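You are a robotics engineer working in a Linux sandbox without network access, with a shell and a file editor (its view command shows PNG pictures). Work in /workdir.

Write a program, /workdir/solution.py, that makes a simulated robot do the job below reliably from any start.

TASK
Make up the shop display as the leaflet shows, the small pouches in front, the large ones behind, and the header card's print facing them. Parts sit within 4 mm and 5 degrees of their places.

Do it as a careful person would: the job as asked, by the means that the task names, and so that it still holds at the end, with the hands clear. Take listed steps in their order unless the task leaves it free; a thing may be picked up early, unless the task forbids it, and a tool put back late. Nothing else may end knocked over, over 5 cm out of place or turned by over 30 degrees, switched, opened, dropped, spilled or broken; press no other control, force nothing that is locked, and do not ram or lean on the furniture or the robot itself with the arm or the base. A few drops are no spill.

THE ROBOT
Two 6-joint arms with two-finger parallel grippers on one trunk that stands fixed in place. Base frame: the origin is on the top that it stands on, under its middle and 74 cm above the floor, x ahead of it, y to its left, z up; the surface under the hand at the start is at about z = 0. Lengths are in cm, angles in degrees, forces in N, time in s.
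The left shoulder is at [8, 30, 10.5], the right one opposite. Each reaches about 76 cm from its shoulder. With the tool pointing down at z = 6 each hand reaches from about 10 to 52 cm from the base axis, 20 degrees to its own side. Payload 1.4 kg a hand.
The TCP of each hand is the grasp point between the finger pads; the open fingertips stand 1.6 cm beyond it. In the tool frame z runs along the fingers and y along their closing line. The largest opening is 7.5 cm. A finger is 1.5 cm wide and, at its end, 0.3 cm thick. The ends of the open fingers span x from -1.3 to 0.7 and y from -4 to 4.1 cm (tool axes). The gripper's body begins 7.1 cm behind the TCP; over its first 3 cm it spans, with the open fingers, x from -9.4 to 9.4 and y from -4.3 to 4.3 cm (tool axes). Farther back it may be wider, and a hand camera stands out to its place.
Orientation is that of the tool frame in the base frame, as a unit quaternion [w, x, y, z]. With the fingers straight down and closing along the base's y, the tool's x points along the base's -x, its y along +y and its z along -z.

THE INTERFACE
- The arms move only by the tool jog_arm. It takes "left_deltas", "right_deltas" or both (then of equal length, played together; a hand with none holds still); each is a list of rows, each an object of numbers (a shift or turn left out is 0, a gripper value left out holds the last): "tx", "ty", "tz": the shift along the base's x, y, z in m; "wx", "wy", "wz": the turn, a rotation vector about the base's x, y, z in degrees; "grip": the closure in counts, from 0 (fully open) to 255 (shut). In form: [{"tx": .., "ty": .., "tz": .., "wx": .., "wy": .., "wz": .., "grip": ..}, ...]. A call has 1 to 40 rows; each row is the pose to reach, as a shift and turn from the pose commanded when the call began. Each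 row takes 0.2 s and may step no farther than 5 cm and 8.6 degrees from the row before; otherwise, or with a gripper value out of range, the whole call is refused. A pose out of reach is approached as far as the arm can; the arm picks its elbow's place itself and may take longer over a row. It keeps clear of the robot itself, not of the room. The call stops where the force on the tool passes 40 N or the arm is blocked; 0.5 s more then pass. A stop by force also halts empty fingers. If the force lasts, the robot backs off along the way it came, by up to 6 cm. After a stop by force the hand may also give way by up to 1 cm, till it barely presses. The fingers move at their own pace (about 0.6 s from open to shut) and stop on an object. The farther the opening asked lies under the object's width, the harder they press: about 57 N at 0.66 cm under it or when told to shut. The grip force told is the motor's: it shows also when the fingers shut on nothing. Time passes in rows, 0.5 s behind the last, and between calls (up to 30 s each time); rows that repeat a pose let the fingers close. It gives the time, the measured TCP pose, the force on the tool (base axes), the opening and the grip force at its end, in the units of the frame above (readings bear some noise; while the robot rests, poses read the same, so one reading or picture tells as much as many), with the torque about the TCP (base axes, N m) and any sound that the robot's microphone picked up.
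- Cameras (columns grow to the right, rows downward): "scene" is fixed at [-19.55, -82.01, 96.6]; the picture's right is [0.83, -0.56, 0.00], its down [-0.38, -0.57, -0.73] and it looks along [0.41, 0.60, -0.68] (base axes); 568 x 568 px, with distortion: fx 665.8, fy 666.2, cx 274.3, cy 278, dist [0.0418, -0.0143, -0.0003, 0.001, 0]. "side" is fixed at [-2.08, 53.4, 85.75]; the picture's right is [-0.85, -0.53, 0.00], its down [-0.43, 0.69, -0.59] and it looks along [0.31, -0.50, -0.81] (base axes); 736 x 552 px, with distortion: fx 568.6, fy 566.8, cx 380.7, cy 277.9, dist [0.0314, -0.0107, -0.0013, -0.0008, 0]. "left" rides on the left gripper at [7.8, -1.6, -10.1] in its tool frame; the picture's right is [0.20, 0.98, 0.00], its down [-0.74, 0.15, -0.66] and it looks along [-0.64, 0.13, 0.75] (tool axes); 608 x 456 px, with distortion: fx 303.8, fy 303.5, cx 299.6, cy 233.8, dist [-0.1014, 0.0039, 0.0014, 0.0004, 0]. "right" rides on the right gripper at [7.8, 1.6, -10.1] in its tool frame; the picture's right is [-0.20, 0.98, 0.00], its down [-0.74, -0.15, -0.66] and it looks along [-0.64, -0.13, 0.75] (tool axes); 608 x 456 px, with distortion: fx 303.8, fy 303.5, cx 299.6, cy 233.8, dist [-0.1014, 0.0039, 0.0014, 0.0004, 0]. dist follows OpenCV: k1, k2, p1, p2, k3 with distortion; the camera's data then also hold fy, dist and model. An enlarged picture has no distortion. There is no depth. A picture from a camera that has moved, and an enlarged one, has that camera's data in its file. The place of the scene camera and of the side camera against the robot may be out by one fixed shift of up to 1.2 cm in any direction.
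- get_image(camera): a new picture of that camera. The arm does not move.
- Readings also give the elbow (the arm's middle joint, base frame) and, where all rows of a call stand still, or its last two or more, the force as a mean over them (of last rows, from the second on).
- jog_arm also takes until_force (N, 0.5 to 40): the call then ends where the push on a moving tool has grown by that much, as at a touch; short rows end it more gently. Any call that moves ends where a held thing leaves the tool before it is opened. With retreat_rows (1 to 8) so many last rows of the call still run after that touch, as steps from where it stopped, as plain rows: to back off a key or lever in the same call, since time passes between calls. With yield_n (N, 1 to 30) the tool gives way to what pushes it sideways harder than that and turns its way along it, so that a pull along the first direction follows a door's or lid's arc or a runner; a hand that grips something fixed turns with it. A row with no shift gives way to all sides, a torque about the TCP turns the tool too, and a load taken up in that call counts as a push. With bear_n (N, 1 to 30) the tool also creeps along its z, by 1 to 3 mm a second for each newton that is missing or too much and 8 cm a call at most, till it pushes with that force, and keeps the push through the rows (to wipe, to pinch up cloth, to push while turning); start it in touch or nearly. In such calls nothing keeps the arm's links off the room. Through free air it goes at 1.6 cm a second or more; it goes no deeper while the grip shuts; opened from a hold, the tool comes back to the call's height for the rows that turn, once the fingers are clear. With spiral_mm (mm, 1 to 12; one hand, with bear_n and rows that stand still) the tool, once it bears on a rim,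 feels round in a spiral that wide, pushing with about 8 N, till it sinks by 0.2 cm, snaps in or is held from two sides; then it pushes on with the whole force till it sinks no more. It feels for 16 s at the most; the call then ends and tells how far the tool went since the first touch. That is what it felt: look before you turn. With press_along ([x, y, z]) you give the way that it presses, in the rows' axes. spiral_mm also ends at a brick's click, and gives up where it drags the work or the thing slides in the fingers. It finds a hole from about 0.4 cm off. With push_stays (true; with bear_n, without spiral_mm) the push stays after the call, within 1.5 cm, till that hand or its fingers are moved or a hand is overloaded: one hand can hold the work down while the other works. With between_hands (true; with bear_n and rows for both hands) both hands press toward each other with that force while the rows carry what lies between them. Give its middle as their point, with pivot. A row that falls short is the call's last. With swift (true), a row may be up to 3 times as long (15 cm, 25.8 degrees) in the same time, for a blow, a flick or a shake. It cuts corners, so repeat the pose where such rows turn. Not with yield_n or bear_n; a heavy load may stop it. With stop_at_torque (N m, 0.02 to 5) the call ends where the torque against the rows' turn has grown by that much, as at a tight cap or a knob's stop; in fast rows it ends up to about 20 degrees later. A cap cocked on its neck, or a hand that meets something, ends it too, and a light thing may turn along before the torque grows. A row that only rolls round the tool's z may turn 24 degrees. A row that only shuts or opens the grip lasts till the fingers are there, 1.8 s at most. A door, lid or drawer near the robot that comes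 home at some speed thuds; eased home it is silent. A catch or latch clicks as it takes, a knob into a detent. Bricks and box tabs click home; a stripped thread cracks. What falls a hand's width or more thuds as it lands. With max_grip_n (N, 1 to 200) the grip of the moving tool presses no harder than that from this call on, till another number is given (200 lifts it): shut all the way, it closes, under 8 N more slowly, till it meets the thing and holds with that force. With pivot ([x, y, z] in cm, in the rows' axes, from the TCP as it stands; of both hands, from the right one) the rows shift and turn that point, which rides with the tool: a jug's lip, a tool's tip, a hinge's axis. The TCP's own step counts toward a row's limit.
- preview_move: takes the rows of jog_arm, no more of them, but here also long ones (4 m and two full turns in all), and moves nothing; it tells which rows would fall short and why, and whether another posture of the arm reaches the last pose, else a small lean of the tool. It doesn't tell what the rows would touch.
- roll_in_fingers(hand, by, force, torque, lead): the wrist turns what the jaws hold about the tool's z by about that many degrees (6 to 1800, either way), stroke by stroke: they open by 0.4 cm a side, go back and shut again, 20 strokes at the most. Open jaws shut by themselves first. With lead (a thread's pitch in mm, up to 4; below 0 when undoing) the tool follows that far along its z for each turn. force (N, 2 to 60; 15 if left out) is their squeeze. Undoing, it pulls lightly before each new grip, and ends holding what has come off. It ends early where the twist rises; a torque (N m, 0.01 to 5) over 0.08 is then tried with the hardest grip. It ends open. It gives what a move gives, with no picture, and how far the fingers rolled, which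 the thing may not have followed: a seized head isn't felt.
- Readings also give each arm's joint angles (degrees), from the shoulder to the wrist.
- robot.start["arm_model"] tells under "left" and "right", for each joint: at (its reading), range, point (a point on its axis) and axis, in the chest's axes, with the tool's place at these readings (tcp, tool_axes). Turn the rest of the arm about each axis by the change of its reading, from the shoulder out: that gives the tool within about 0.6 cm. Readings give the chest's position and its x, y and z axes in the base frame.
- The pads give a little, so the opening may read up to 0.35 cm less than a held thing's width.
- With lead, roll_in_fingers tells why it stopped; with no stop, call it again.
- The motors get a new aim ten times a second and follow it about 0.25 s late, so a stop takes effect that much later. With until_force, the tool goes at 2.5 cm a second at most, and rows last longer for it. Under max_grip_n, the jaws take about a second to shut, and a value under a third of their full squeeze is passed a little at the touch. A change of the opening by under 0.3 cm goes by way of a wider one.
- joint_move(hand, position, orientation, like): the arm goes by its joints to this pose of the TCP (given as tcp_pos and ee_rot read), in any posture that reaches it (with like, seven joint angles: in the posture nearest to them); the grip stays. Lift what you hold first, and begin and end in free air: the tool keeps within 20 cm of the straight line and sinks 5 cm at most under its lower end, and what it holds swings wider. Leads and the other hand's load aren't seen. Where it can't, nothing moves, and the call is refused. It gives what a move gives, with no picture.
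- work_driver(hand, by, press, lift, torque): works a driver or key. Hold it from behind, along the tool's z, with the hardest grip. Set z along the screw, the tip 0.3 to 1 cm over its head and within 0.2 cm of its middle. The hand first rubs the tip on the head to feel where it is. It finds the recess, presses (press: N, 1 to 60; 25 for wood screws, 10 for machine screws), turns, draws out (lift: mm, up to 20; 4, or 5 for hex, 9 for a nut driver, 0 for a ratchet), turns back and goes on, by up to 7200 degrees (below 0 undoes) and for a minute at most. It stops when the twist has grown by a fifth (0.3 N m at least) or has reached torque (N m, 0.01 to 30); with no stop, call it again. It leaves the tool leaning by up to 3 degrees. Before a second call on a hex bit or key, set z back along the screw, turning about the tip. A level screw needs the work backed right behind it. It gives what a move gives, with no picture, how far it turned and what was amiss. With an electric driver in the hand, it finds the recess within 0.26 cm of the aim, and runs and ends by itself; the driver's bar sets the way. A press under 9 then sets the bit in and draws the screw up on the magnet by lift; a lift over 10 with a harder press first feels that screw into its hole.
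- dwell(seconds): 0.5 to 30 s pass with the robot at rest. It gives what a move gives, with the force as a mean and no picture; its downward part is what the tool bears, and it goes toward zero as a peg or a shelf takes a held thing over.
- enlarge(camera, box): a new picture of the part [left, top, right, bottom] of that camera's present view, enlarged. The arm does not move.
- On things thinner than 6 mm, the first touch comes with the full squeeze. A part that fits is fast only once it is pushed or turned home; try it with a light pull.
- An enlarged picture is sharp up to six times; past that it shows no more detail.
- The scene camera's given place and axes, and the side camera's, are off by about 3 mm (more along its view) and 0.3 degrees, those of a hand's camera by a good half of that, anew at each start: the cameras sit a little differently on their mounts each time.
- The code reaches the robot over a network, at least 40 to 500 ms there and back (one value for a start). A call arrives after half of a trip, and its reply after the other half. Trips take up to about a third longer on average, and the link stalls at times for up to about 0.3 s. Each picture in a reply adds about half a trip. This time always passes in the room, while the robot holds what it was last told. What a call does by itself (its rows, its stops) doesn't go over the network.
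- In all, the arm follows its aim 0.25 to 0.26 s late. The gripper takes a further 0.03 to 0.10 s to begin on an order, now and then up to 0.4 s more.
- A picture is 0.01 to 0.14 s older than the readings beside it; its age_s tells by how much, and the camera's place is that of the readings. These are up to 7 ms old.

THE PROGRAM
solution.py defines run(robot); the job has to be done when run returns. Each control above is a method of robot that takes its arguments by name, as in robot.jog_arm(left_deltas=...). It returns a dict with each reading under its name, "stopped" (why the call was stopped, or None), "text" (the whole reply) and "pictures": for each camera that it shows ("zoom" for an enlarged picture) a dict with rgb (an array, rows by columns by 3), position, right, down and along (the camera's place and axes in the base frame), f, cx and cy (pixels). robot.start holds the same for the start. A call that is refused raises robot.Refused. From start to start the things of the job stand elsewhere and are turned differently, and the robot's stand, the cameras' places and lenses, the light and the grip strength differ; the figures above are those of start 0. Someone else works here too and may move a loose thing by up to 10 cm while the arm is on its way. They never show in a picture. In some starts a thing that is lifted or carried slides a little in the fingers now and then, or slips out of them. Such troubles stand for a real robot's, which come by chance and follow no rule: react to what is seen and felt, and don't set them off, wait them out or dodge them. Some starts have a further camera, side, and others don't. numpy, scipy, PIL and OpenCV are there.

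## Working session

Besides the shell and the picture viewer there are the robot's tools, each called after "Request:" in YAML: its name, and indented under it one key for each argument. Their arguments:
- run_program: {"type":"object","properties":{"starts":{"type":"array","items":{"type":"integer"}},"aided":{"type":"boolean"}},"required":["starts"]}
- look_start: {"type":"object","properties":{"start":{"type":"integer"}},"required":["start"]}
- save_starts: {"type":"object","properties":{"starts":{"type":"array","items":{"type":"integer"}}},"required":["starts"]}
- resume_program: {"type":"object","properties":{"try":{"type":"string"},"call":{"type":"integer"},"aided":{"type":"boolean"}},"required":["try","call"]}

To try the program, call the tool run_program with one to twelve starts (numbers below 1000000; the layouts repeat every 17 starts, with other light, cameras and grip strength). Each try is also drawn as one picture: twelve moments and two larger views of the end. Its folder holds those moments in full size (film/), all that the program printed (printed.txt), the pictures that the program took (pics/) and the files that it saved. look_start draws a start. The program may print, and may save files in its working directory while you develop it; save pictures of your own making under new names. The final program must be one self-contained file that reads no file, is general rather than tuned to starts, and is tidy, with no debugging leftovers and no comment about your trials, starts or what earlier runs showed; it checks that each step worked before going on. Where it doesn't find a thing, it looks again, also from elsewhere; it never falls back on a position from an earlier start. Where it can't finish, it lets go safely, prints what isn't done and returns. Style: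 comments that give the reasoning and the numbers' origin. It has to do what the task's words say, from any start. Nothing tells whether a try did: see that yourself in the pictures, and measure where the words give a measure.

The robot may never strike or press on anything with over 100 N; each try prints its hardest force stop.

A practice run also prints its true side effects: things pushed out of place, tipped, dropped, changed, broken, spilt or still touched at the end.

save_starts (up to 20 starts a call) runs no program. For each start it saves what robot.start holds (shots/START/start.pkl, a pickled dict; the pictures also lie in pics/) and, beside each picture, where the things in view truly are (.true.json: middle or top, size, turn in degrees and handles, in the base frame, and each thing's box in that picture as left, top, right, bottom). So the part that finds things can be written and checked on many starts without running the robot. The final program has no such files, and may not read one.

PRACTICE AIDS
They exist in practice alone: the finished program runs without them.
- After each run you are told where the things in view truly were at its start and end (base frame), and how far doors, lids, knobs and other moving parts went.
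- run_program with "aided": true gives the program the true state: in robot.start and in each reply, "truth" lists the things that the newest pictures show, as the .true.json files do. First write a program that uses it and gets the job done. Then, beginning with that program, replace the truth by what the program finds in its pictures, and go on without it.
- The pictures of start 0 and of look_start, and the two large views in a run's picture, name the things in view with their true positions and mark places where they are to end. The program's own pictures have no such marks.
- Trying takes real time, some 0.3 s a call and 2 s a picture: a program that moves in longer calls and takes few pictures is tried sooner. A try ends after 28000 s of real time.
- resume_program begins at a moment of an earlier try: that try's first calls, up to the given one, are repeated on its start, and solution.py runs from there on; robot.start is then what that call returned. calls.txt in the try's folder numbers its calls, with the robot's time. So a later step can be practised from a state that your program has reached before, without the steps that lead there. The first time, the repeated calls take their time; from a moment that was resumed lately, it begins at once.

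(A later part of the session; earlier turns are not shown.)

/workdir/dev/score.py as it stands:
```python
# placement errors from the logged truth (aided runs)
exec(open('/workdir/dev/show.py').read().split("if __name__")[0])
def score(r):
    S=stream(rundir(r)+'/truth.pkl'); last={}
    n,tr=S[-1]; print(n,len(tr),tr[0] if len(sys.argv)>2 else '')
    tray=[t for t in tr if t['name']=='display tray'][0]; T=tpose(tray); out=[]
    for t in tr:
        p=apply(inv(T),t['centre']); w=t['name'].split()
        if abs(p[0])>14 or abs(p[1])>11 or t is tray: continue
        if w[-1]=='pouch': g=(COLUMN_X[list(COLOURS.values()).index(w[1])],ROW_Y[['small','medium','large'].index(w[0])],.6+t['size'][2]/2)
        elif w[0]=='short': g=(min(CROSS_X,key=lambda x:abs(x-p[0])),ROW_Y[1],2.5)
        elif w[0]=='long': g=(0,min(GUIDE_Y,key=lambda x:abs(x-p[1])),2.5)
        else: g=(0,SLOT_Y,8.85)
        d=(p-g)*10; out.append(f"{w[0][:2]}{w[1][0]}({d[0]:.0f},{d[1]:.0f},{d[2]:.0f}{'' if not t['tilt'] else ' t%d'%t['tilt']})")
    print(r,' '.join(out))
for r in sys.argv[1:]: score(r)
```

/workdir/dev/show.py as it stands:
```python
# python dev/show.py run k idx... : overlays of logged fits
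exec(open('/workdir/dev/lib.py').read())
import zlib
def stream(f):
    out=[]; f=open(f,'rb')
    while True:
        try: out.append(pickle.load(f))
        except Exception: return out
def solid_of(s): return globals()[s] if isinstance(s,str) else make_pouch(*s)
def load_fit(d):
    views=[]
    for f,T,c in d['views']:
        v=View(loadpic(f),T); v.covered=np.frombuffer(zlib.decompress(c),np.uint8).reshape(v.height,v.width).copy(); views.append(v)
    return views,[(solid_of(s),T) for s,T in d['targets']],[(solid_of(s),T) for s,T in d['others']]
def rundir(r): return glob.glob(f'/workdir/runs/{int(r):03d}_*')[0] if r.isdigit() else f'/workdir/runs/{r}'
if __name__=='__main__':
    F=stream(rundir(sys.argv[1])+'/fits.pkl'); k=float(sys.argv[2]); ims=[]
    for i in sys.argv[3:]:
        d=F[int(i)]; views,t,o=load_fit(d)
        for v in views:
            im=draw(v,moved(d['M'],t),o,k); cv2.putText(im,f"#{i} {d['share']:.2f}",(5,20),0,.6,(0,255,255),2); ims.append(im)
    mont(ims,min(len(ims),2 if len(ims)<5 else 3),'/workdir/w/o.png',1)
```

Request:
run_program:
  starts: [151,453,465,470,157,153,161,162,163,164,165,166]
  aided: true

```text
start 151: the program ran to its end; ended at 1341 s after 846 calls; force stops 0; side effects: none; picture: runs/030_start151/film.png
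truly, at the start (base frame, cm): display tray middle [33.2, 22.5, 2.2], turned -85.0 degrees; short divider middle [20.4, 48.8, 2.7], turned -71.0 degrees; short divider middle [23.8, 50.0, 2.7], turned -71.0 degrees; short divider middle [27.2, 51.2, 2.7], turned -71.0 degrees; long divider middle [30.6, 52.4, 2.7], turned -71.0 degrees; long divider middle [34.0, 53.6, 2.7], turned -71.0 degrees; header card middle [37.8, 54.9, 9.1], turned -71.0 degrees; small blue pouch middle [13.5, -13.8, 3.6], turned -40.0 degrees; small orange pouch middle [31.2, -4.8, 3.6], turned -85.0 degrees; small red pouch middle [17.2, 3.9, 3.6], turned -96.0 degrees; small green pouch middle [22.0, -6.4, 3.6], turned -100.0 degrees; medium blue pouch middle [31.2, -18.0, 4.5], turned -80.0 degrees; medium orange pouch middle [32.0, 2.1, 4.5], turned -77.0 degrees; medium red pouch middle [39.1, -15.6, 4.5], turned -94.0 degrees; medium green pouch middle [38.3, 2.7, 4.5], turned -90.0 degrees; large blue pouch middle [39.0, -5.9, 5.4], turned -83.0 degrees
truly, at the end (base frame, cm): display tray middle [33.2, 22.5, 2.2], turned -85.0 degrees; short divider middle [32.3, 28.9, 2.5], turned -175.0 degrees; short divider middle [32.9, 22.5, 2.5], turned -175.0 degrees; short divider middle [33.4, 16.1, 2.5], turned -175.0 degrees; long divider middle [29.7, 22.2, 2.5], turned 95.0 degrees; long divider middle [36.0, 22.8, 2.5], turned -85.0 degrees; header card middle [42.7, 23.3, 8.9], turned -85.0 degrees; small blue pouch middle [25.8, 31.5, 4.2], turned -80.0 degrees; small orange pouch middle [26.3, 25.1, 4.2], turned 24.0 degrees; small red pouch middle [26.9, 18.7, 4.2], turned -167.0 degrees; small green pouch middle [27.4, 12.3, 4.2], turned -66.0 degrees; medium blue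 pouch middle [32.1, 32.0, 5.1], turned -76.0 degrees; medium orange pouch middle [32.6, 25.7, 5.1], turned -132.0 degrees; medium red pouch middle [33.1, 19.3, 5.1], turned -89.0 degrees; medium green pouch middle [33.7, 12.9, 5.1], turned 81.0 degrees; large blue pouch middle [38.5, 32.5, 6.0], turned -123.0 degrees
The display is made up.
calls 846 pics 297 t=1339 real=2568

start 453: the program ran to its end; ended at 1432 s after 767 calls; force stops 0; side effects: none; picture: runs/030_start453/film.png
truly, at the start (base frame, cm): display tray middle [30.9, 1.3, 2.2], turned -86.0 degrees; short divider middle [19.6, 31.4, 2.7], turned -74.0 degrees; short divider middle [23.0, 32.4, 2.7], turned -74.0 degrees; short divider middle [26.5, 33.4, 2.7], turned -74.0 degrees; long divider middle [30.0, 34.4, 2.7], turned -74.0 degrees; long divider middle [33.4, 35.4, 2.7], turned -74.0 degrees; header card middle [37.2, 36.4, 9.1], turned -74.0 degrees; small blue pouch middle [15.6, -23.5, 3.6], turned -47.0 degrees; small orange pouch middle [32.2, -27.9, 3.6], turned -83.0 degrees; small red pouch middle [24.9, -18.0, 3.6], turned -111.0 degrees; small green pouch middle [24.3, -28.7, 3.6], turned -68.0 degrees; medium blue pouch middle [32.4, -36.0, 4.5], turned -75.0 degrees; medium orange pouch middle [31.9, -19.5, 4.5], turned -85.0 degrees; medium red pouch middle [38.9, -38.5, 4.5], turned -92.0 degrees; medium green pouch middle [40.3, -17.3, 4.5], turned -116.0 degrees; large blue pouch middle [39.4, -26.1, 5.4], turned -92.0 degrees
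truly, at the end (base frame, cm): display tray middle [30.9, 1.3, 2.2], turned -86.0 degrees; short divider middle [30.0, 7.7, 2.5], turned 4.0 degrees; short divider middle [30.5, 1.3, 2.5], turned 4.0 degrees; short divider middle [31.0, -5.1, 2.5], turned 4.0 degrees; long divider middle [27.4, 1.1, 2.5], turned -86.0 degrees; long divider middle [33.7, 1.6, 2.5], turned 94.0 degrees; header card middle [40.7, 2.1, 8.9], turned -86.0 degrees; small blue pouch middle [23.6, 10.4, 4.2], turned -88.0 degrees; small orange pouch middle [24.0, 4.1, 4.2], turned -139.0 degrees; small red pouch middle [24.4, -2.2, 4.2], turned -62.0 degrees; small green pouch middle [25.0, -8.7, 4.2], turned 175.0 degrees; medium blue pouch middle [29.8, 10.9, 5.1], turned -11.0 degrees; medium orange pouch middle [30.3, 4.6, 5.1], turned -21.0 degrees; medium red pouch middle [30.7, -1.9, 5.1], turned -28.0 degrees; medium green pouch middle [31.2, -8.2, 5.1], turned 8.0 degrees; large blue pouch middle [36.2, 11.4, 6.0], turned -43.0 degrees
The display is made up.
calls 767 pics 223 t=1430 real=2480

start 465: the program ran to its end; ended at 1602 s after 842 calls; force stops 0; side effects: none; picture: runs/030_start465/film.png
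truly, at the start (base frame, cm): display tray middle [30.3, 2.8, 2.2], turned -94.0 degrees; short divider middle [19.1, 29.7, 2.7], turned -81.0 degrees; short divider middle [22.6, 30.2, 2.7], turned -81.0 degrees; short divider middle [26.2, 30.8, 2.7], turned -81.0 degrees; long divider middle [29.7, 31.3, 2.7], turned -81.0 degrees; long divider middle [33.3, 31.8, 2.7], turned -81.0 degrees; header card middle [37.2, 32.4, 9.1], turned -81.0 degrees; small blue pouch middle [18.8, -36.1, 3.6], turned -69.0 degrees; small orange pouch middle [33.0, -27.6, 3.6], turned -70.0 degrees; small red pouch middle [14.1, -10.5, 3.6], turned -137.0 degrees; small green pouch middle [18.7, -29.1, 3.6], turned -89.0 degrees; medium blue pouch middle [32.0, -34.4, 4.5], turned -83.0 degrees; medium orange pouch middle [31.9, -18.9, 4.5], turned -74.0 degrees; medium red pouch middle [41.2, -32.1, 4.5], turned -86.0 degrees; medium green pouch middle [39.7, -16.2, 4.5], turned -32.0 degrees; large blue pouch middle [40.2, -24.8, 5.4], turned -84.0 degrees
truly, at the end (base frame, cm): display tray middle [30.3, 2.8, 2.2], turned -94.0 degrees; short divider middle [30.4, 9.2, 2.5], turned -4.0 degrees; short divider middle [29.9, 2.8, 2.5], turned -4.0 degrees; short divider middle [29.5, -3.6, 2.5], turned 176.0 degrees; long divider middle [26.8, 3.0, 2.5], turned -94.0 degrees; long divider middle [33.1, 2.6, 2.5], turned 86.0 degrees; header card middle [39.7, 2.0, 8.9], turned -94.0 degrees; small blue pouch middle [24.4, 12.8, 4.2], turned 3.0 degrees; small orange pouch middle [23.9, 6.4, 4.2], turned -60.0 degrees; small red pouch middle [23.5, 0.1, 4.2], turned -51.0 degrees; small green pouch middle [22.8, -6.4, 4.2], turned -108.0 degrees; medium blue pouch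 middle [30.6, 12.4, 5.1], turned -42.0 degrees; medium orange pouch middle [30.2, 6.1, 5.1], turned -19.0 degrees; medium red pouch middle [29.7, -0.4, 5.1], turned -30.0 degrees; medium green pouch middle [29.4, -6.7, 5.1], turned -67.0 degrees; large blue pouch middle [37.0, 12.0, 6.0], turned -28.0 degrees
something has been moved; trying again
something has been moved; trying again
something has been moved; trying again
The display is made up.
calls 842 pics 255 t=1600 real=2858

start 470: the program ran to its end; ended at 1361 s after 813 calls; force stops 0; side effects: none; picture: runs/030_start470/film.png
truly, at the start (base frame, cm): display tray middle [30.9, 1.3, 2.2], turned -86.0 degrees; short divider middle [19.6, 31.4, 2.7], turned -74.0 degrees; short divider middle [23.0, 32.4, 2.7], turned -74.0 degrees; short divider middle [26.5, 33.4, 2.7], turned -74.0 degrees; long divider middle [30.0, 34.4, 2.7], turned -74.0 degrees; long divider middle [33.4, 35.4, 2.7], turned -74.0 degrees; header card middle [37.2, 36.4, 9.1], turned -74.0 degrees; small blue pouch middle [15.6, -23.5, 3.6], turned -47.0 degrees; small orange pouch middle [32.2, -27.9, 3.6], turned -83.0 degrees; small red pouch middle [24.9, -18.0, 3.6], turned -111.0 degrees; small green pouch middle [24.3, -28.7, 3.6], turned -68.0 degrees; medium blue pouch middle [32.4, -36.0, 4.5], turned -75.0 degrees; medium orange pouch middle [31.9, -19.5, 4.5], turned -85.0 degrees; medium red pouch middle [38.9, -38.5, 4.5], turned -92.0 degrees; medium green pouch middle [40.3, -17.3, 4.5], turned -116.0 degrees; large blue pouch middle [39.4, -26.1, 5.4], turned -92.0 degrees
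truly, at the end (base frame, cm): display tray middle [30.9, 1.3, 2.2], turned -86.0 degrees; short divider middle [30.0, 7.7, 2.5], turned 4.0 degrees; short divider middle [30.5, 1.3, 2.5], turned 4.0 degrees; short divider middle [30.9, -5.0, 2.5], turned -176.0 degrees; long divider middle [27.3, 1.2, 2.5], turned -86.0 degrees; long divider middle [33.7, 1.6, 2.5], turned 94.0 degrees; header card middle [40.5, 2.0, 8.9], turned -86.0 degrees; small blue pouch middle [23.6, 10.5, 4.2], turned -88.0 degrees; small orange pouch middle [24.0, 4.1, 4.2], turned 131.0 degrees; small red pouch middle [24.5, -2.3, 4.2], turned -62.0 degrees; small green pouch middle [24.9, -8.6, 4.2], turned 131.0 degrees; medium blue pouch middle [29.8, 10.9, 5.1], turned 50.0 degrees; medium orange pouch middle [30.3, 4.6, 5.1], turned -111.0 degrees; medium red pouch middle [30.9, -1.9, 5.1], turned -29.0 degrees; medium green pouch middle [31.2, -8.2, 5.1], turned 8.0 degrees; large blue pouch middle [36.1, 11.4, 6.0], turned -42.0 degrees
the medium blue pouch isn't where it was; trying again
the medium orange pouch isn't where it was; trying again
the large orange pouch isn't where it was; trying again
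The display is made up.
calls 813 pics 246 t=1360 real=2667

start 157: the program ran to its end; ended at 1482 s after 843 calls; force stops 0; side effects: none; picture: runs/030_start157/film.png
truly, at the start (base frame, cm): display tray middle [28.6, 23.7, 2.2], turned 179.0 degrees; short divider middle [15.6, 58.4, 2.7], turned -115.0 degrees; short divider middle [18.8, 56.9, 2.7], turned -115.0 degrees; short divider middle [22.1, 55.4, 2.7], turned -115.0 degrees; long divider middle [25.4, 53.9, 2.7], turned -115.0 degrees; long divider middle [28.6, 52.4, 2.7], turned -115.0 degrees; header card middle [32.2, 50.8, 9.1], turned -115.0 degrees; small blue pouch middle [14.3, -14.0, 3.6], turned -56.0 degrees; small orange pouch middle [31.4, -7.7, 3.6], turned -80.0 degrees; small red pouch middle [16.4, 8.5, 3.6], turned -123.0 degrees; small green pouch middle [17.4, -3.6, 3.6], turned -106.0 degrees; medium blue pouch middle [31.4, -15.1, 4.5], turned -99.0 degrees; medium orange pouch middle [31.6, 0.9, 4.5], turned 81.0 degrees; medium red pouch middle [48.0, -15.1, 4.5], turned -62.0 degrees; medium green pouch middle [31.7, 7.6, 4.5], turned -85.0 degrees; large blue pouch middle [40.7, -6.1, 5.4], turned -85.0 degrees
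truly, at the end (base frame, cm): display tray middle [28.6, 23.7, 2.2], turned 179.0 degrees; short divider middle [35.0, 24.0, 2.5], turned -91.0 degrees; short divider middle [28.6, 24.0, 2.5], turned -91.0 degrees; short divider middle [22.2, 24.2, 2.5], turned -91.0 degrees; long divider middle [28.7, 27.2, 2.5], turned 179.0 degrees; long divider middle [28.5, 20.9, 2.5], turned 179.0 degrees; header card middle [28.4, 14.1, 8.9], turned 179.0 degrees; small blue pouch middle [38.4, 30.1, 4.2], turned -27.0 degrees; small orange pouch middle [32.0, 30.3, 4.2], turned 69.0 degrees; small red pouch middle [25.6, 30.5, 4.2], turned -124.0 degrees; small green pouch middle [19.2, 30.6, 4.2], turned 28.0 degrees; medium blue pouch middle [38.3, 23.9, 5.1], turned -99.0 degrees; medium orange pouch middle [31.8, 23.9, 5.1], turned 80.0 degrees; medium red pouch middle [25.4, 24.2, 5.1], turned -32.0 degrees; medium green pouch middle [19.1, 24.3, 5.1], turned -55.0 degrees; large blue pouch middle [38.1, 17.5, 6.0], turned 64.0 degrees
The display is made up.
calls 843 pics 287 t=1480 real=2706

start 153: the program ran to its end; ended at 1404 s after 868 calls; force stops 0; side effects: none; picture: runs/030_start153/film.png
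truly, at the start (base frame, cm): display tray middle [33.4, 1.2, 2.2], turned -5.0 degrees; short divider middle [18.9, 31.1, 2.7], turned -90.0 degrees; short divider middle [22.5, 31.1, 2.7], turned -90.0 degrees; short divider middle [26.1, 31.1, 2.7], turned -90.0 degrees; long divider middle [29.7, 31.1, 2.7], turned -90.0 degrees; long divider middle [33.3, 31.2, 2.7], turned -90.0 degrees; header card middle [37.3, 31.2, 9.1], turned -90.0 degrees; small blue pouch middle [20.6, -36.2, 3.6], turned -84.0 degrees; small orange pouch middle [31.2, -25.9, 3.6], turned -100.0 degrees; small red pouch middle [14.1, -15.2, 3.6], turned -110.0 degrees; small green pouch middle [21.1, -17.5, 3.6], turned -93.0 degrees; medium blue pouch middle [31.4, -36.8, 4.5], turned -81.0 degrees; medium orange pouch middle [32.8, -18.9, 4.5], turned -77.0 degrees; medium red pouch middle [43.9, -36.1, 4.5], turned -74.0 degrees; medium green pouch middle [40.7, -18.0, 4.5], turned -87.0 degrees; large blue pouch middle [38.6, -25.5, 5.5], turned -89.0 degrees
truly, at the end (base frame, cm): display tray middle [33.4, 1.2, 2.2], turned -5.0 degrees; short divider middle [26.9, 1.5, 2.5], turned 85.0 degrees; short divider middle [33.3, 0.8, 2.5], turned 85.0 degrees; short divider middle [39.7, 0.2, 2.5], turned 85.0 degrees; long divider middle [33.0, -2.3, 2.5], turned 175.0 degrees; long divider middle [33.6, 4.0, 2.5], turned -5.0 degrees; header card middle [34.3, 10.8, 8.9], turned -5.0 degrees; small blue pouch middle [23.1, -4.7, 4.2], turned -94.0 degrees; small orange pouch middle [29.6, -5.2, 4.2], turned -44.0 degrees; small red pouch middle [36.0, -5.8, 4.2], turned -175.0 degrees; small green pouch middle [42.3, -6.2, 4.2], turned -8.0 degrees; medium blue pouch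 middle [23.7, 1.7, 5.1], turned -55.0 degrees; medium orange pouch middle [30.1, 1.2, 5.1], turned -36.0 degrees; medium red pouch middle [36.5, 0.6, 5.1], turned -19.0 degrees; medium green pouch middle [42.9, 0.1, 5.1], turned -77.0 degrees; large blue pouch middle [24.4, 8.0, 6.0], turned -17.0 degrees
something has been moved; trying again
something has been moved; trying again
the fingers missed the small blue pouch; trying again
The display is made up.
calls 868 pics 305 t=1402 real=2856

start 161: the program ran to its end; ended at 1247 s after 794 calls; force stops 0; side effects: none; picture: runs/030_start161/film.png
truly, at the start (base frame, cm): display tray middle [32.5, 0.8, 2.2], turned -91.0 degrees; short divider middle [19.8, 29.6, 2.7], turned -73.0 degrees; short divider middle [23.3, 30.6, 2.7], turned -73.0 degrees; short divider middle [26.7, 31.7, 2.7], turned -73.0 degrees; long divider middle [30.1, 32.8, 2.7], turned -73.0 degrees; long divider middle [33.6, 33.8, 2.7], turned -73.0 degrees; header card middle [37.4, 35.0, 9.1], turned -73.0 degrees; small blue pouch middle [16.1, -23.7, 3.6], turned -95.0 degrees; small orange pouch middle [34.1, -29.4, 3.6], turned -54.0 degrees; small red pouch middle [23.6, -18.0, 3.6], turned -110.0 degrees; small green pouch middle [24.3, -28.6, 3.6], turned -33.0 degrees; medium blue pouch middle [31.1, -38.6, 4.5], turned -98.0 degrees; medium orange pouch middle [31.3, -18.3, 4.5], turned -88.0 degrees; medium red pouch middle [38.6, -37.8, 4.5], turned -69.0 degrees; medium green pouch middle [39.6, -17.0, 4.5], turned -80.0 degrees; large blue pouch middle [41.5, -25.7, 5.4], turned -71.0 degrees
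truly, at the end (base frame, cm): display tray middle [32.5, 0.8, 2.2], turned -91.0 degrees; short divider middle [32.3, 7.2, 2.5], turned -1.0 degrees; short divider middle [32.2, 0.7, 2.5], turned -1.0 degrees; short divider middle [32.1, -5.6, 2.5], turned -1.0 degrees; long divider middle [29.0, 0.8, 2.5], turned -91.0 degrees; long divider middle [35.4, 0.7, 2.5], turned 89.0 degrees; header card middle [42.3, 0.5, 8.9], turned -91.0 degrees; small blue pouch middle [26.1, 10.5, 4.2], turned -142.0 degrees; small orange pouch middle [25.9, 4.1, 4.2], turned -11.0 degrees; small red pouch middle [25.7, -2.2, 4.2], turned -66.0 degrees; small green pouch middle [25.7, -8.8, 4.2], turned -80.0 degrees; medium blue pouch middle [32.4, 10.5, 5.1], turned -40.0 degrees; medium orange pouch middle [32.2, 4.1, 5.1], turned -29.0 degrees; medium red pouch middle [32.1, -2.4, 5.1], turned -10.0 degrees; medium green pouch middle [31.9, -8.7, 5.1], turned -66.0 degrees; large blue pouch middle [38.9, 10.2, 6.0], turned -28.0 degrees
The display is made up.
calls 794 pics 277 t=1245 real=2544

start 162: the program ran to its end; ended at 1203 s after 801 calls; force stops 0; side effects: none; picture: runs/030_start162/film.png
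truly, at the start (base frame, cm): display tray middle [30.8, 4.2, 2.2], turned -7.0 degrees; short divider middle [16.1, 30.7, 2.7], turned -88.0 degrees; short divider middle [19.7, 30.8, 2.7], turned -88.0 degrees; short divider middle [23.3, 31.0, 2.7], turned -88.0 degrees; long divider middle [26.9, 31.1, 2.7], turned -88.0 degrees; long divider middle [30.5, 31.3, 2.7], turned -88.0 degrees; header card middle [34.4, 31.4, 9.1], turned -88.0 degrees; small blue pouch middle [14.6, -24.7, 3.6], turned -75.0 degrees; small orange pouch middle [32.5, -20.8, 3.6], turned -92.0 degrees; small red pouch middle [22.9, -17.6, 3.6], turned -124.0 degrees; small green pouch middle [24.3, -26.9, 3.6], turned -96.0 degrees; medium blue pouch middle [31.5, -37.5, 4.5], turned -75.0 degrees; medium orange pouch middle [31.7, -12.5, 4.5], turned -69.0 degrees; medium red pouch middle [43.5, -34.0, 4.5], turned -93.0 degrees; medium green pouch middle [40.6, -18.1, 4.5], turned -68.0 degrees; large blue pouch middle [39.5, -25.3, 5.4], turned -88.0 degrees
truly, at the end (base frame, cm): display tray middle [30.8, 4.2, 2.2], turned -7.0 degrees; short divider middle [24.4, 4.6, 2.5], turned 83.0 degrees; short divider middle [30.7, 3.9, 2.5], turned 83.0 degrees; short divider middle [37.1, 3.1, 2.5], turned -97.0 degrees; long divider middle [30.4, 0.7, 2.5], turned 173.0 degrees; long divider middle [31.2, 7.0, 2.5], turned 173.0 degrees; header card middle [32.1, 13.9, 8.9], turned -7.0 degrees; small blue pouch middle [20.5, -1.1, 4.2], turned 52.0 degrees; small orange pouch middle [26.8, -2.1, 4.2], turned 111.0 degrees; small red pouch middle [33.2, -2.8, 4.2], turned -86.0 degrees; small green pouch middle [39.4, -3.7, 4.2], turned -148.0 degrees; medium blue pouch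 middle [21.3, 5.1, 5.1], turned -38.0 degrees; medium orange pouch middle [27.7, 4.2, 5.1], turned -32.0 degrees; medium red pouch middle [34.0, 3.6, 5.1], turned -115.0 degrees; medium green pouch middle [40.4, 2.7, 5.1], turned -75.0 degrees; large blue pouch middle [22.1, 11.4, 6.0], turned -20.0 degrees
The display is made up.
calls 801 pics 281 t=1201 real=2469

start 163: the program ran to its end; ended at 1397 s after 788 calls; force stops 0; side effects: none; picture: runs/030_start163/film.png
truly, at the start (base frame, cm): display tray middle [29.5, 5.8, 2.2], turned -163.0 degrees; short divider middle [15.6, 39.3, 2.7], turned -82.0 degrees; short divider middle [19.2, 39.8, 2.7], turned -82.0 degrees; short divider middle [22.7, 40.3, 2.7], turned -82.0 degrees; long divider middle [26.3, 40.8, 2.7], turned -82.0 degrees; long divider middle [29.9, 41.4, 2.7], turned -82.0 degrees; header card middle [33.8, 41.9, 9.1], turned -82.0 degrees; small blue pouch middle [12.0, -17.5, 3.6], turned -83.0 degrees; small orange pouch middle [28.4, -22.9, 3.6], turned -83.0 degrees; small red pouch middle [8.8, -5.9, 3.6], turned -149.0 degrees; small green pouch middle [18.8, -12.4, 3.6], turned -85.0 degrees; medium blue pouch middle [26.8, -30.7, 4.5], turned -81.0 degrees; medium orange pouch middle [27.0, -14.4, 4.5], turned -63.0 degrees; medium red pouch middle [33.9, -32.5, 4.5], turned -78.0 degrees; medium green pouch middle [35.4, -14.2, 4.5], turned 100.0 degrees; large blue pouch middle [34.9, -22.4, 5.4], turned -79.0 degrees
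truly, at the end (base frame, cm): display tray middle [29.4, 5.8, 2.2], turned -163.0 degrees; short divider middle [35.4, 8.0, 2.5], turned 107.0 degrees; short divider middle [29.3, 6.2, 2.5], turned 107.0 degrees; short divider middle [23.2, 4.3, 2.5], turned -73.0 degrees; long divider middle [28.4, 9.2, 2.5], turned -163.0 degrees; long divider middle [30.2, 3.1, 2.5], turned 17.0 degrees; header card middle [32.2, -3.3, 8.9], turned -163.0 degrees; small blue pouch middle [36.6, 15.2, 4.2], turned 129.0 degrees; small orange pouch middle [30.5, 13.2, 4.2], turned -52.0 degrees; small red pouch middle [24.5, 11.3, 4.2], turned -88.0 degrees; small green pouch middle [18.3, 9.5, 4.2], turned 6.0 degrees; medium blue pouch middle [38.6, 8.9, 5.1], turned 40.0 degrees; medium orange pouch middle [32.4, 7.1, 5.1], turned -16.0 degrees; medium red pouch middle [26.3, 5.2, 5.1], turned -32.0 degrees; medium green pouch middle [20.2, 3.4, 5.1], turned 132.0 degrees; large blue pouch middle [40.4, 3.0, 6.0], turned -18.0 degrees
something has been moved; trying again
The display is made up.
calls 788 pics 237 t=1396 real=2610

start 164: the program ran to its end; ended at 1315 s after 813 calls; force stops 0; side effects: none; picture: runs/030_start164/film.png
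truly, at the start (base frame, cm): display tray middle [30.9, 1.3, 2.2], turned -86.0 degrees; short divider middle [19.6, 31.4, 2.7], turned -74.0 degrees; short divider middle [23.0, 32.4, 2.7], turned -74.0 degrees; short divider middle [26.5, 33.4, 2.7], turned -74.0 degrees; long divider middle [30.0, 34.4, 2.7], turned -74.0 degrees; long divider middle [33.4, 35.4, 2.7], turned -74.0 degrees; header card middle [37.2, 36.4, 9.1], turned -74.0 degrees; small blue pouch middle [15.6, -23.5, 3.6], turned -47.0 degrees; small orange pouch middle [32.2, -27.9, 3.6], turned -83.0 degrees; small red pouch middle [24.9, -18.0, 3.6], turned -111.0 degrees; small green pouch middle [24.3, -28.7, 3.6], turned -68.0 degrees; medium blue pouch middle [32.4, -36.0, 4.5], turned -75.0 degrees; medium orange pouch middle [31.9, -19.5, 4.5], turned -85.0 degrees; medium red pouch middle [38.9, -38.5, 4.5], turned -92.0 degrees; medium green pouch middle [40.3, -17.3, 4.5], turned -116.0 degrees; large blue pouch middle [39.4, -26.1, 5.4], turned -92.0 degrees
truly, at the end (base frame, cm): display tray middle [30.9, 1.3, 2.2], turned -86.0 degrees; short divider middle [30.0, 7.8, 2.5], turned 4.0 degrees; short divider middle [30.5, 1.4, 2.5], turned 4.0 degrees; short divider middle [31.0, -5.0, 2.5], turned 4.0 degrees; long divider middle [27.3, 1.1, 2.5], turned -86.0 degrees; long divider middle [33.7, 1.6, 2.5], turned -86.0 degrees; header card middle [40.7, 1.9, 8.9], turned -86.0 degrees; small blue pouch middle [23.6, 10.4, 4.2], turned -178.0 degrees; small orange pouch middle [24.0, 4.0, 4.2], turned -19.0 degrees; small red pouch middle [24.5, -2.3, 4.2], turned -62.0 degrees; small green pouch middle [24.9, -8.6, 4.2], turned 130.0 degrees; medium blue pouch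 middle [29.9, 10.9, 5.1], turned -11.0 degrees; medium orange pouch middle [30.3, 4.7, 5.1], turned -21.0 degrees; medium red pouch middle [30.8, -1.8, 5.1], turned -29.0 degrees; medium green pouch middle [31.2, -8.2, 5.1], turned 8.0 degrees; large blue pouch middle [36.2, 11.3, 6.0], turned -43.0 degrees
something has been moved; trying again
The display is made up.
calls 813 pics 288 t=1313 real=2692

start 165: the program ran to its end; ended at 1399 s after 815 calls; force stops 0; side effects: none; picture: runs/030_start165/film.png
truly, at the start (base frame, cm): display tray middle [31.0, 1.7, 2.2], turned 154.0 degrees; short divider middle [18.2, 29.2, 2.7], turned -77.0 degrees; short divider middle [21.7, 30.0, 2.7], turned -77.0 degrees; short divider middle [25.2, 30.8, 2.7], turned -77.0 degrees; long divider middle [28.7, 31.6, 2.7], turned -77.0 degrees; long divider middle [32.3, 32.4, 2.7], turned -77.0 degrees; header card middle [36.1, 33.3, 9.1], turned -77.0 degrees; small blue pouch middle [24.8, -36.1, 3.6], turned -97.0 degrees; small orange pouch middle [31.5, -27.4, 3.6], turned -77.0 degrees; small red pouch middle [22.8, -18.3, 3.6], turned -101.0 degrees; small green pouch middle [15.5, -25.9, 3.6], turned -46.0 degrees; medium blue pouch middle [32.5, -38.2, 4.5], turned -67.0 degrees; medium orange pouch middle [32.7, -19.6, 4.5], turned -82.0 degrees; medium red pouch middle [46.7, -27.6, 4.5], turned -71.0 degrees; medium green pouch middle [40.0, -18.3, 4.5], turned -79.0 degrees; large blue pouch middle [39.8, -26.1, 5.4], turned -87.0 degrees
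truly, at the end (base frame, cm): display tray middle [31.0, 1.8, 2.2], turned 154.0 degrees; short divider middle [36.9, -0.7, 2.5], turned 63.0 degrees; short divider middle [31.2, 2.1, 2.5], turned 64.0 degrees; short divider middle [25.4, 5.0, 2.5], turned -116.0 degrees; long divider middle [32.5, 5.0, 2.5], turned -26.0 degrees; long divider middle [29.7, -0.7, 2.5], turned -26.0 degrees; header card middle [26.9, -6.7, 8.9], turned 154.0 degrees; small blue pouch middle [42.4, 3.6, 4.2], turned -108.0 degrees; small orange pouch middle [36.8, 6.5, 4.2], turned 16.0 degrees; small red pouch middle [31.2, 9.3, 4.2], turned -83.0 degrees; small green pouch middle [25.4, 12.1, 4.2], turned -72.0 degrees; medium blue pouch middle [39.6, -2.1, 5.1], turned 146.0 degrees; medium orange pouch middle [34.0, 0.8, 5.1], turned 28.0 degrees; medium red pouch middle [28.2, 3.6, 5.1], turned 37.0 degrees; medium green pouch middle [22.4, 6.4, 5.1], turned -30.0 degrees; large blue pouch middle [36.9, -8.0, 6.0], turned -53.0 degrees
The display is made up.
calls 815 pics 280 t=1396 real=2775

start 166: the program ran to its end; ended at 1957 s after 958 calls; force stops 0; side effects: none; picture: runs/030_start166/film.png
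truly, at the start (base frame, cm): display tray middle [38.2, 20.7, 2.2], turned -89.0 degrees; short divider middle [12.4, 47.1, 2.7], turned -58.0 degrees; short divider middle [15.4, 49.1, 2.7], turned -58.0 degrees; short divider middle [18.5, 51.0, 2.7], turned -58.0 degrees; long divider middle [21.5, 52.9, 2.7], turned -58.0 degrees; long divider middle [24.6, 54.8, 2.7], turned -58.0 degrees; header card middle [27.9, 56.9, 9.1], turned -58.0 degrees; small blue pouch middle [15.0, -15.3, 3.6], turned -84.0 degrees; small orange pouch middle [32.1, -7.0, 3.6], turned 47.0 degrees; small red pouch middle [14.2, 5.3, 3.6], turned -131.0 degrees; small green pouch middle [24.3, -3.2, 3.6], turned -63.0 degrees; medium blue pouch middle [32.8, -15.8, 4.5], turned -92.0 degrees; medium orange pouch middle [21.9, 9.4, 4.5], turned -95.0 degrees; medium red pouch middle [39.1, -14.6, 4.5], turned -94.0 degrees; medium green pouch middle [34.8, 2.5, 4.5], turned 109.0 degrees; large blue pouch middle [40.4, -7.3, 5.4], turned -1.0 degrees
truly, at the end (base frame, cm): display tray middle [38.2, 20.7, 2.2], turned -89.0 degrees; short divider middle [37.7, 27.1, 2.5], turned -178.0 degrees; short divider middle [37.9, 20.6, 2.5], turned -178.0 degrees; short divider middle [38.0, 14.2, 2.5], turned -178.0 degrees; long divider middle [34.6, 20.5, 2.5], turned -89.0 degrees; long divider middle [41.0, 20.7, 2.5], turned -89.0 degrees; header card middle [47.9, 21.0, 8.9], turned -89.0 degrees; small blue pouch middle [31.3, 30.2, 4.2], turned 67.0 degrees; small orange pouch middle [31.5, 23.7, 4.2], turned -101.0 degrees; small red pouch middle [31.6, 17.2, 4.2], turned 80.0 degrees; small green pouch middle [31.8, 10.9, 4.2], turned -152.0 degrees; medium blue pouch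 middle [37.6, 30.4, 5.1], turned -121.0 degrees; medium orange pouch middle [37.8, 23.8, 5.1], turned -139.0 degrees; medium red pouch middle [38.0, 17.5, 5.1], turned -78.0 degrees; medium green pouch middle [38.2, 11.0, 5.1], turned 155.0 degrees; large blue pouch middle [44.0, 30.4, 6.0], turned -15.0 degrees
something has been moved; trying again
The display is made up.
calls 958 pics 313 t=1952 real=3393
```

```bash
cd /workdir && python dev/score.py $(ls runs | grep 030_) | grep -v '^[0-9]* 16'; grep '!!' runs/030_*/log.txt | cut -c1-170; grep -c 'TRUTH' runs/030_*/log.txt; ls runs | cut -d_ -f1 | uniq -c | tail -5
```

```text
030_start151 shd(-1,0,0) shd(-0,1,0) shd(-0,-0,0) lod(-0,0,0) lod(-1,-0,0) hec(0,-1,1 t1) smb(-0,1,0) smo(0,1,0) smr(0,1,0) smg(1,0,0) meb(0,1,0) meo(-0,0,0) mer(-0,-0,0) meg(0,0,0) lab(1,2,0)
030_start153 shd(-1,1,0) shd(-1,-1,0) shd(-0,-1,0) lod(-1,-0,0) lod(-0,-0,0) hec(1,-0,1) smb(-1,-1,0) smo(-0,-0,0) smr(0,-0,0) smg(-1,1,0) meb(-1,0,0) meo(-1,1,0) mer(-1,0,0) meg(-0,1,0) lab(0,-0,0)
030_start157 shd(0,-1,0) shd(0,1,0) shd(0,-0,0) lod(-0,0,0) lod(1,-0,0) hec(0,-0,1) smb(-1,1,0) smo(-1,0,0) smr(-1,-0,0) smg(-1,-0,0) meb(-1,-0,0) meo(0,1,0) mer(0,-1,0) meg(-1,-1,0) lab(-0,0,0)
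030_start161 shd(0,0,0) shd(1,1,0) shd(0,1,0) lod(1,0,0) lod(0,1,0) hec(1,2,1 t1) smb(0,1,0) smo(0,0,0) smr(-1,-0,0) smg(1,1,0) meb(-1,1,0) meo(-1,-0,0) mer(0,0,0) meg(-1,-1,0) lab(1,2,0)
030_start162 shd(-0,-0,0) shd(-1,0,0 t1) shd(-0,0,0) lod(0,-0,0) lod(1,0,0) hec(1,1,1 t2) smb(0,2,0) smo(-0,-0,0) smr(0,0,0) smg(-1,-1,0) meb(1,1,0) meo(1,-0,0) mer(0,1,0) meg(1,0,0) lab(1,1,0)
030_start163 shd(0,0,0) shd(-0,-1,0) shd(-0,-0,0) lod(-0,-0,0) lod(0,-0,0) hec(-0,-1,1 t1) smb(-0,-2,0) smo(-0,-1,0) smr(-1,0,0) smg(-1,-1,0) meb(-1,1,0) meo(-0,-0,0) mer(-1,0,0) meg(-1,-0,0) lab(-1,-1,0)
030_start164 shd(-1,-1,0) shd(-1,-0,0) shd(-1,0,0) lod(-1,-1,0) lod(-1,-0,0) hec(1,2,1 t1) smb(0,1,0) smo(0,0,0) smr(-1,1,0) smg(-1,0,0) meb(-0,0,0) meo(-2,-0,0) mer(-1,0,0) meg(-1,-0,0) lab(-0,-0,0)
030_start165 shd(0,0,0) shd(-0,-0,0 t1) shd(0,-1,0) lod(1,-0,0) lod(1,-0,0) hec(-0,-2,1 t2) smb(1,1,0) smo(0,-1,0) smr(-1,-1,0) smg(-1,-1,0) meb(2,1,0) meo(1,-1,0) mer(1,-0,0) meg(1,-0,0) lab(0,2,0)
030_start166 shd(-0,-0,0) shd(1,0,0) shd(1,0,0) lod(1,-1,0) lod(0,-0,0) hec(-1,1,1) smb(-0,-0,0) smo(1,1,0) smr(2,0,0) smg(1,1,0) meb(-1,-1,0) meo(1,0,0) mer(-0,1,0) meg(1,2,0) lab(0,-0,0)
030_start453 shd(-0,-1,0) shd(-0,-0,0) shd(-0,0,0) lod(-0,0,0) lod(-1,-0,0) hec(-1,2,1 t2) smb(0,1,0) smo(-1,0,0) smr(-2,-0,0) smg(-0,1,0) meb(-1,-1,0) meo(-1,-0,0) mer(-0,-1,0) meg(-1,-0,0) lab(-1,-0,0)
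030_start465 shd(0,0,0) shd(0,-0,0 t1) shd(0,-0,0) lod(0,0,0) lod(0,-0,0) hec(1,-2,1 t1) smb(0,1,0) smo(1,1,0) smr(-0,1,0) smg(1,-1,0) meb(0,-0,0) meo(-1,0,0) mer(0,-0,0) meg(-1,1,0) lab(-0,0,0)
030_start470 shd(-0,-1,0) shd(-0,-0,0) shd(-1,-1,0) lod(-2,-1,0) lod(-1,-0,0) hec(-0,-0,1) smb(-1,1,0) smo(-1,0,0) smr(-1,1,0) smg(-1,0,0) meb(-1,-1,0) meo(-1,-0,0) mer(-0,1,0) meg(-1,-0,0) lab(-1,-1,0)
runs/030_start153/log.txt:[113 t=227 r=625] !! glance Surprise('something has been moved') 
runs/030_start153/log.txt:[322 t=525 r=1247] !! glance Surprise('something has been moved') 
runs/030_start153/log.txt:[414 t=678 r=1547] !! fetch Surprise('the fingers missed the small blue pouch') 
runs/030_start163/log.txt:[44 t=135 r=374] !! glance Surprise('something has been moved') 
runs/030_start164/log.txt:[366 t=560 r=1307] !! glance Surprise('something has been moved') 
runs/030_start166/log.txt:[111 t=277 r=623] !! glance Surprise('something has been moved') 
runs/030_start465/log.txt:[33 t=120 r=348] !! glance Surprise('something has been moved') 
runs/030_start465/log.txt:[290 t=576 r=1185] !! glance Surprise('something has been moved') 
runs/030_start465/log.txt:[420 t=826 r=1574] !! glance Surprise('something has been moved') 
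runs/030_start470/log.txt:[454 t=723 r=1472] !! fetch Surprise("the medium blue pouch isn't where it was") 
runs/030_start470/log.txt:[495 t=798 r=1599] !! fetch Surprise("the medium orange pouch isn't where it was") 
runs/030_start470/log.txt:[620 t=1011 r=1987] !! fetch Surprise("the large orange pouch isn't where it was") 
runs/030_start151/log.txt:19
runs/030_start153/log.txt:112
runs/030_start157/log.txt:19
runs/030_start161/log.txt:1
runs/030_start162/log.txt:1
runs/030_start163/log.txt:1
runs/030_start164/log.txt:1
runs/030_start165/log.txt:1
runs/030_start166/log.txt:29
runs/030_start453/log.txt:1
runs/030_start465/log.txt:1
runs/030_start470/log.txt:153
     12 020
     12 022
     12 023
     12 024
     12 030
```

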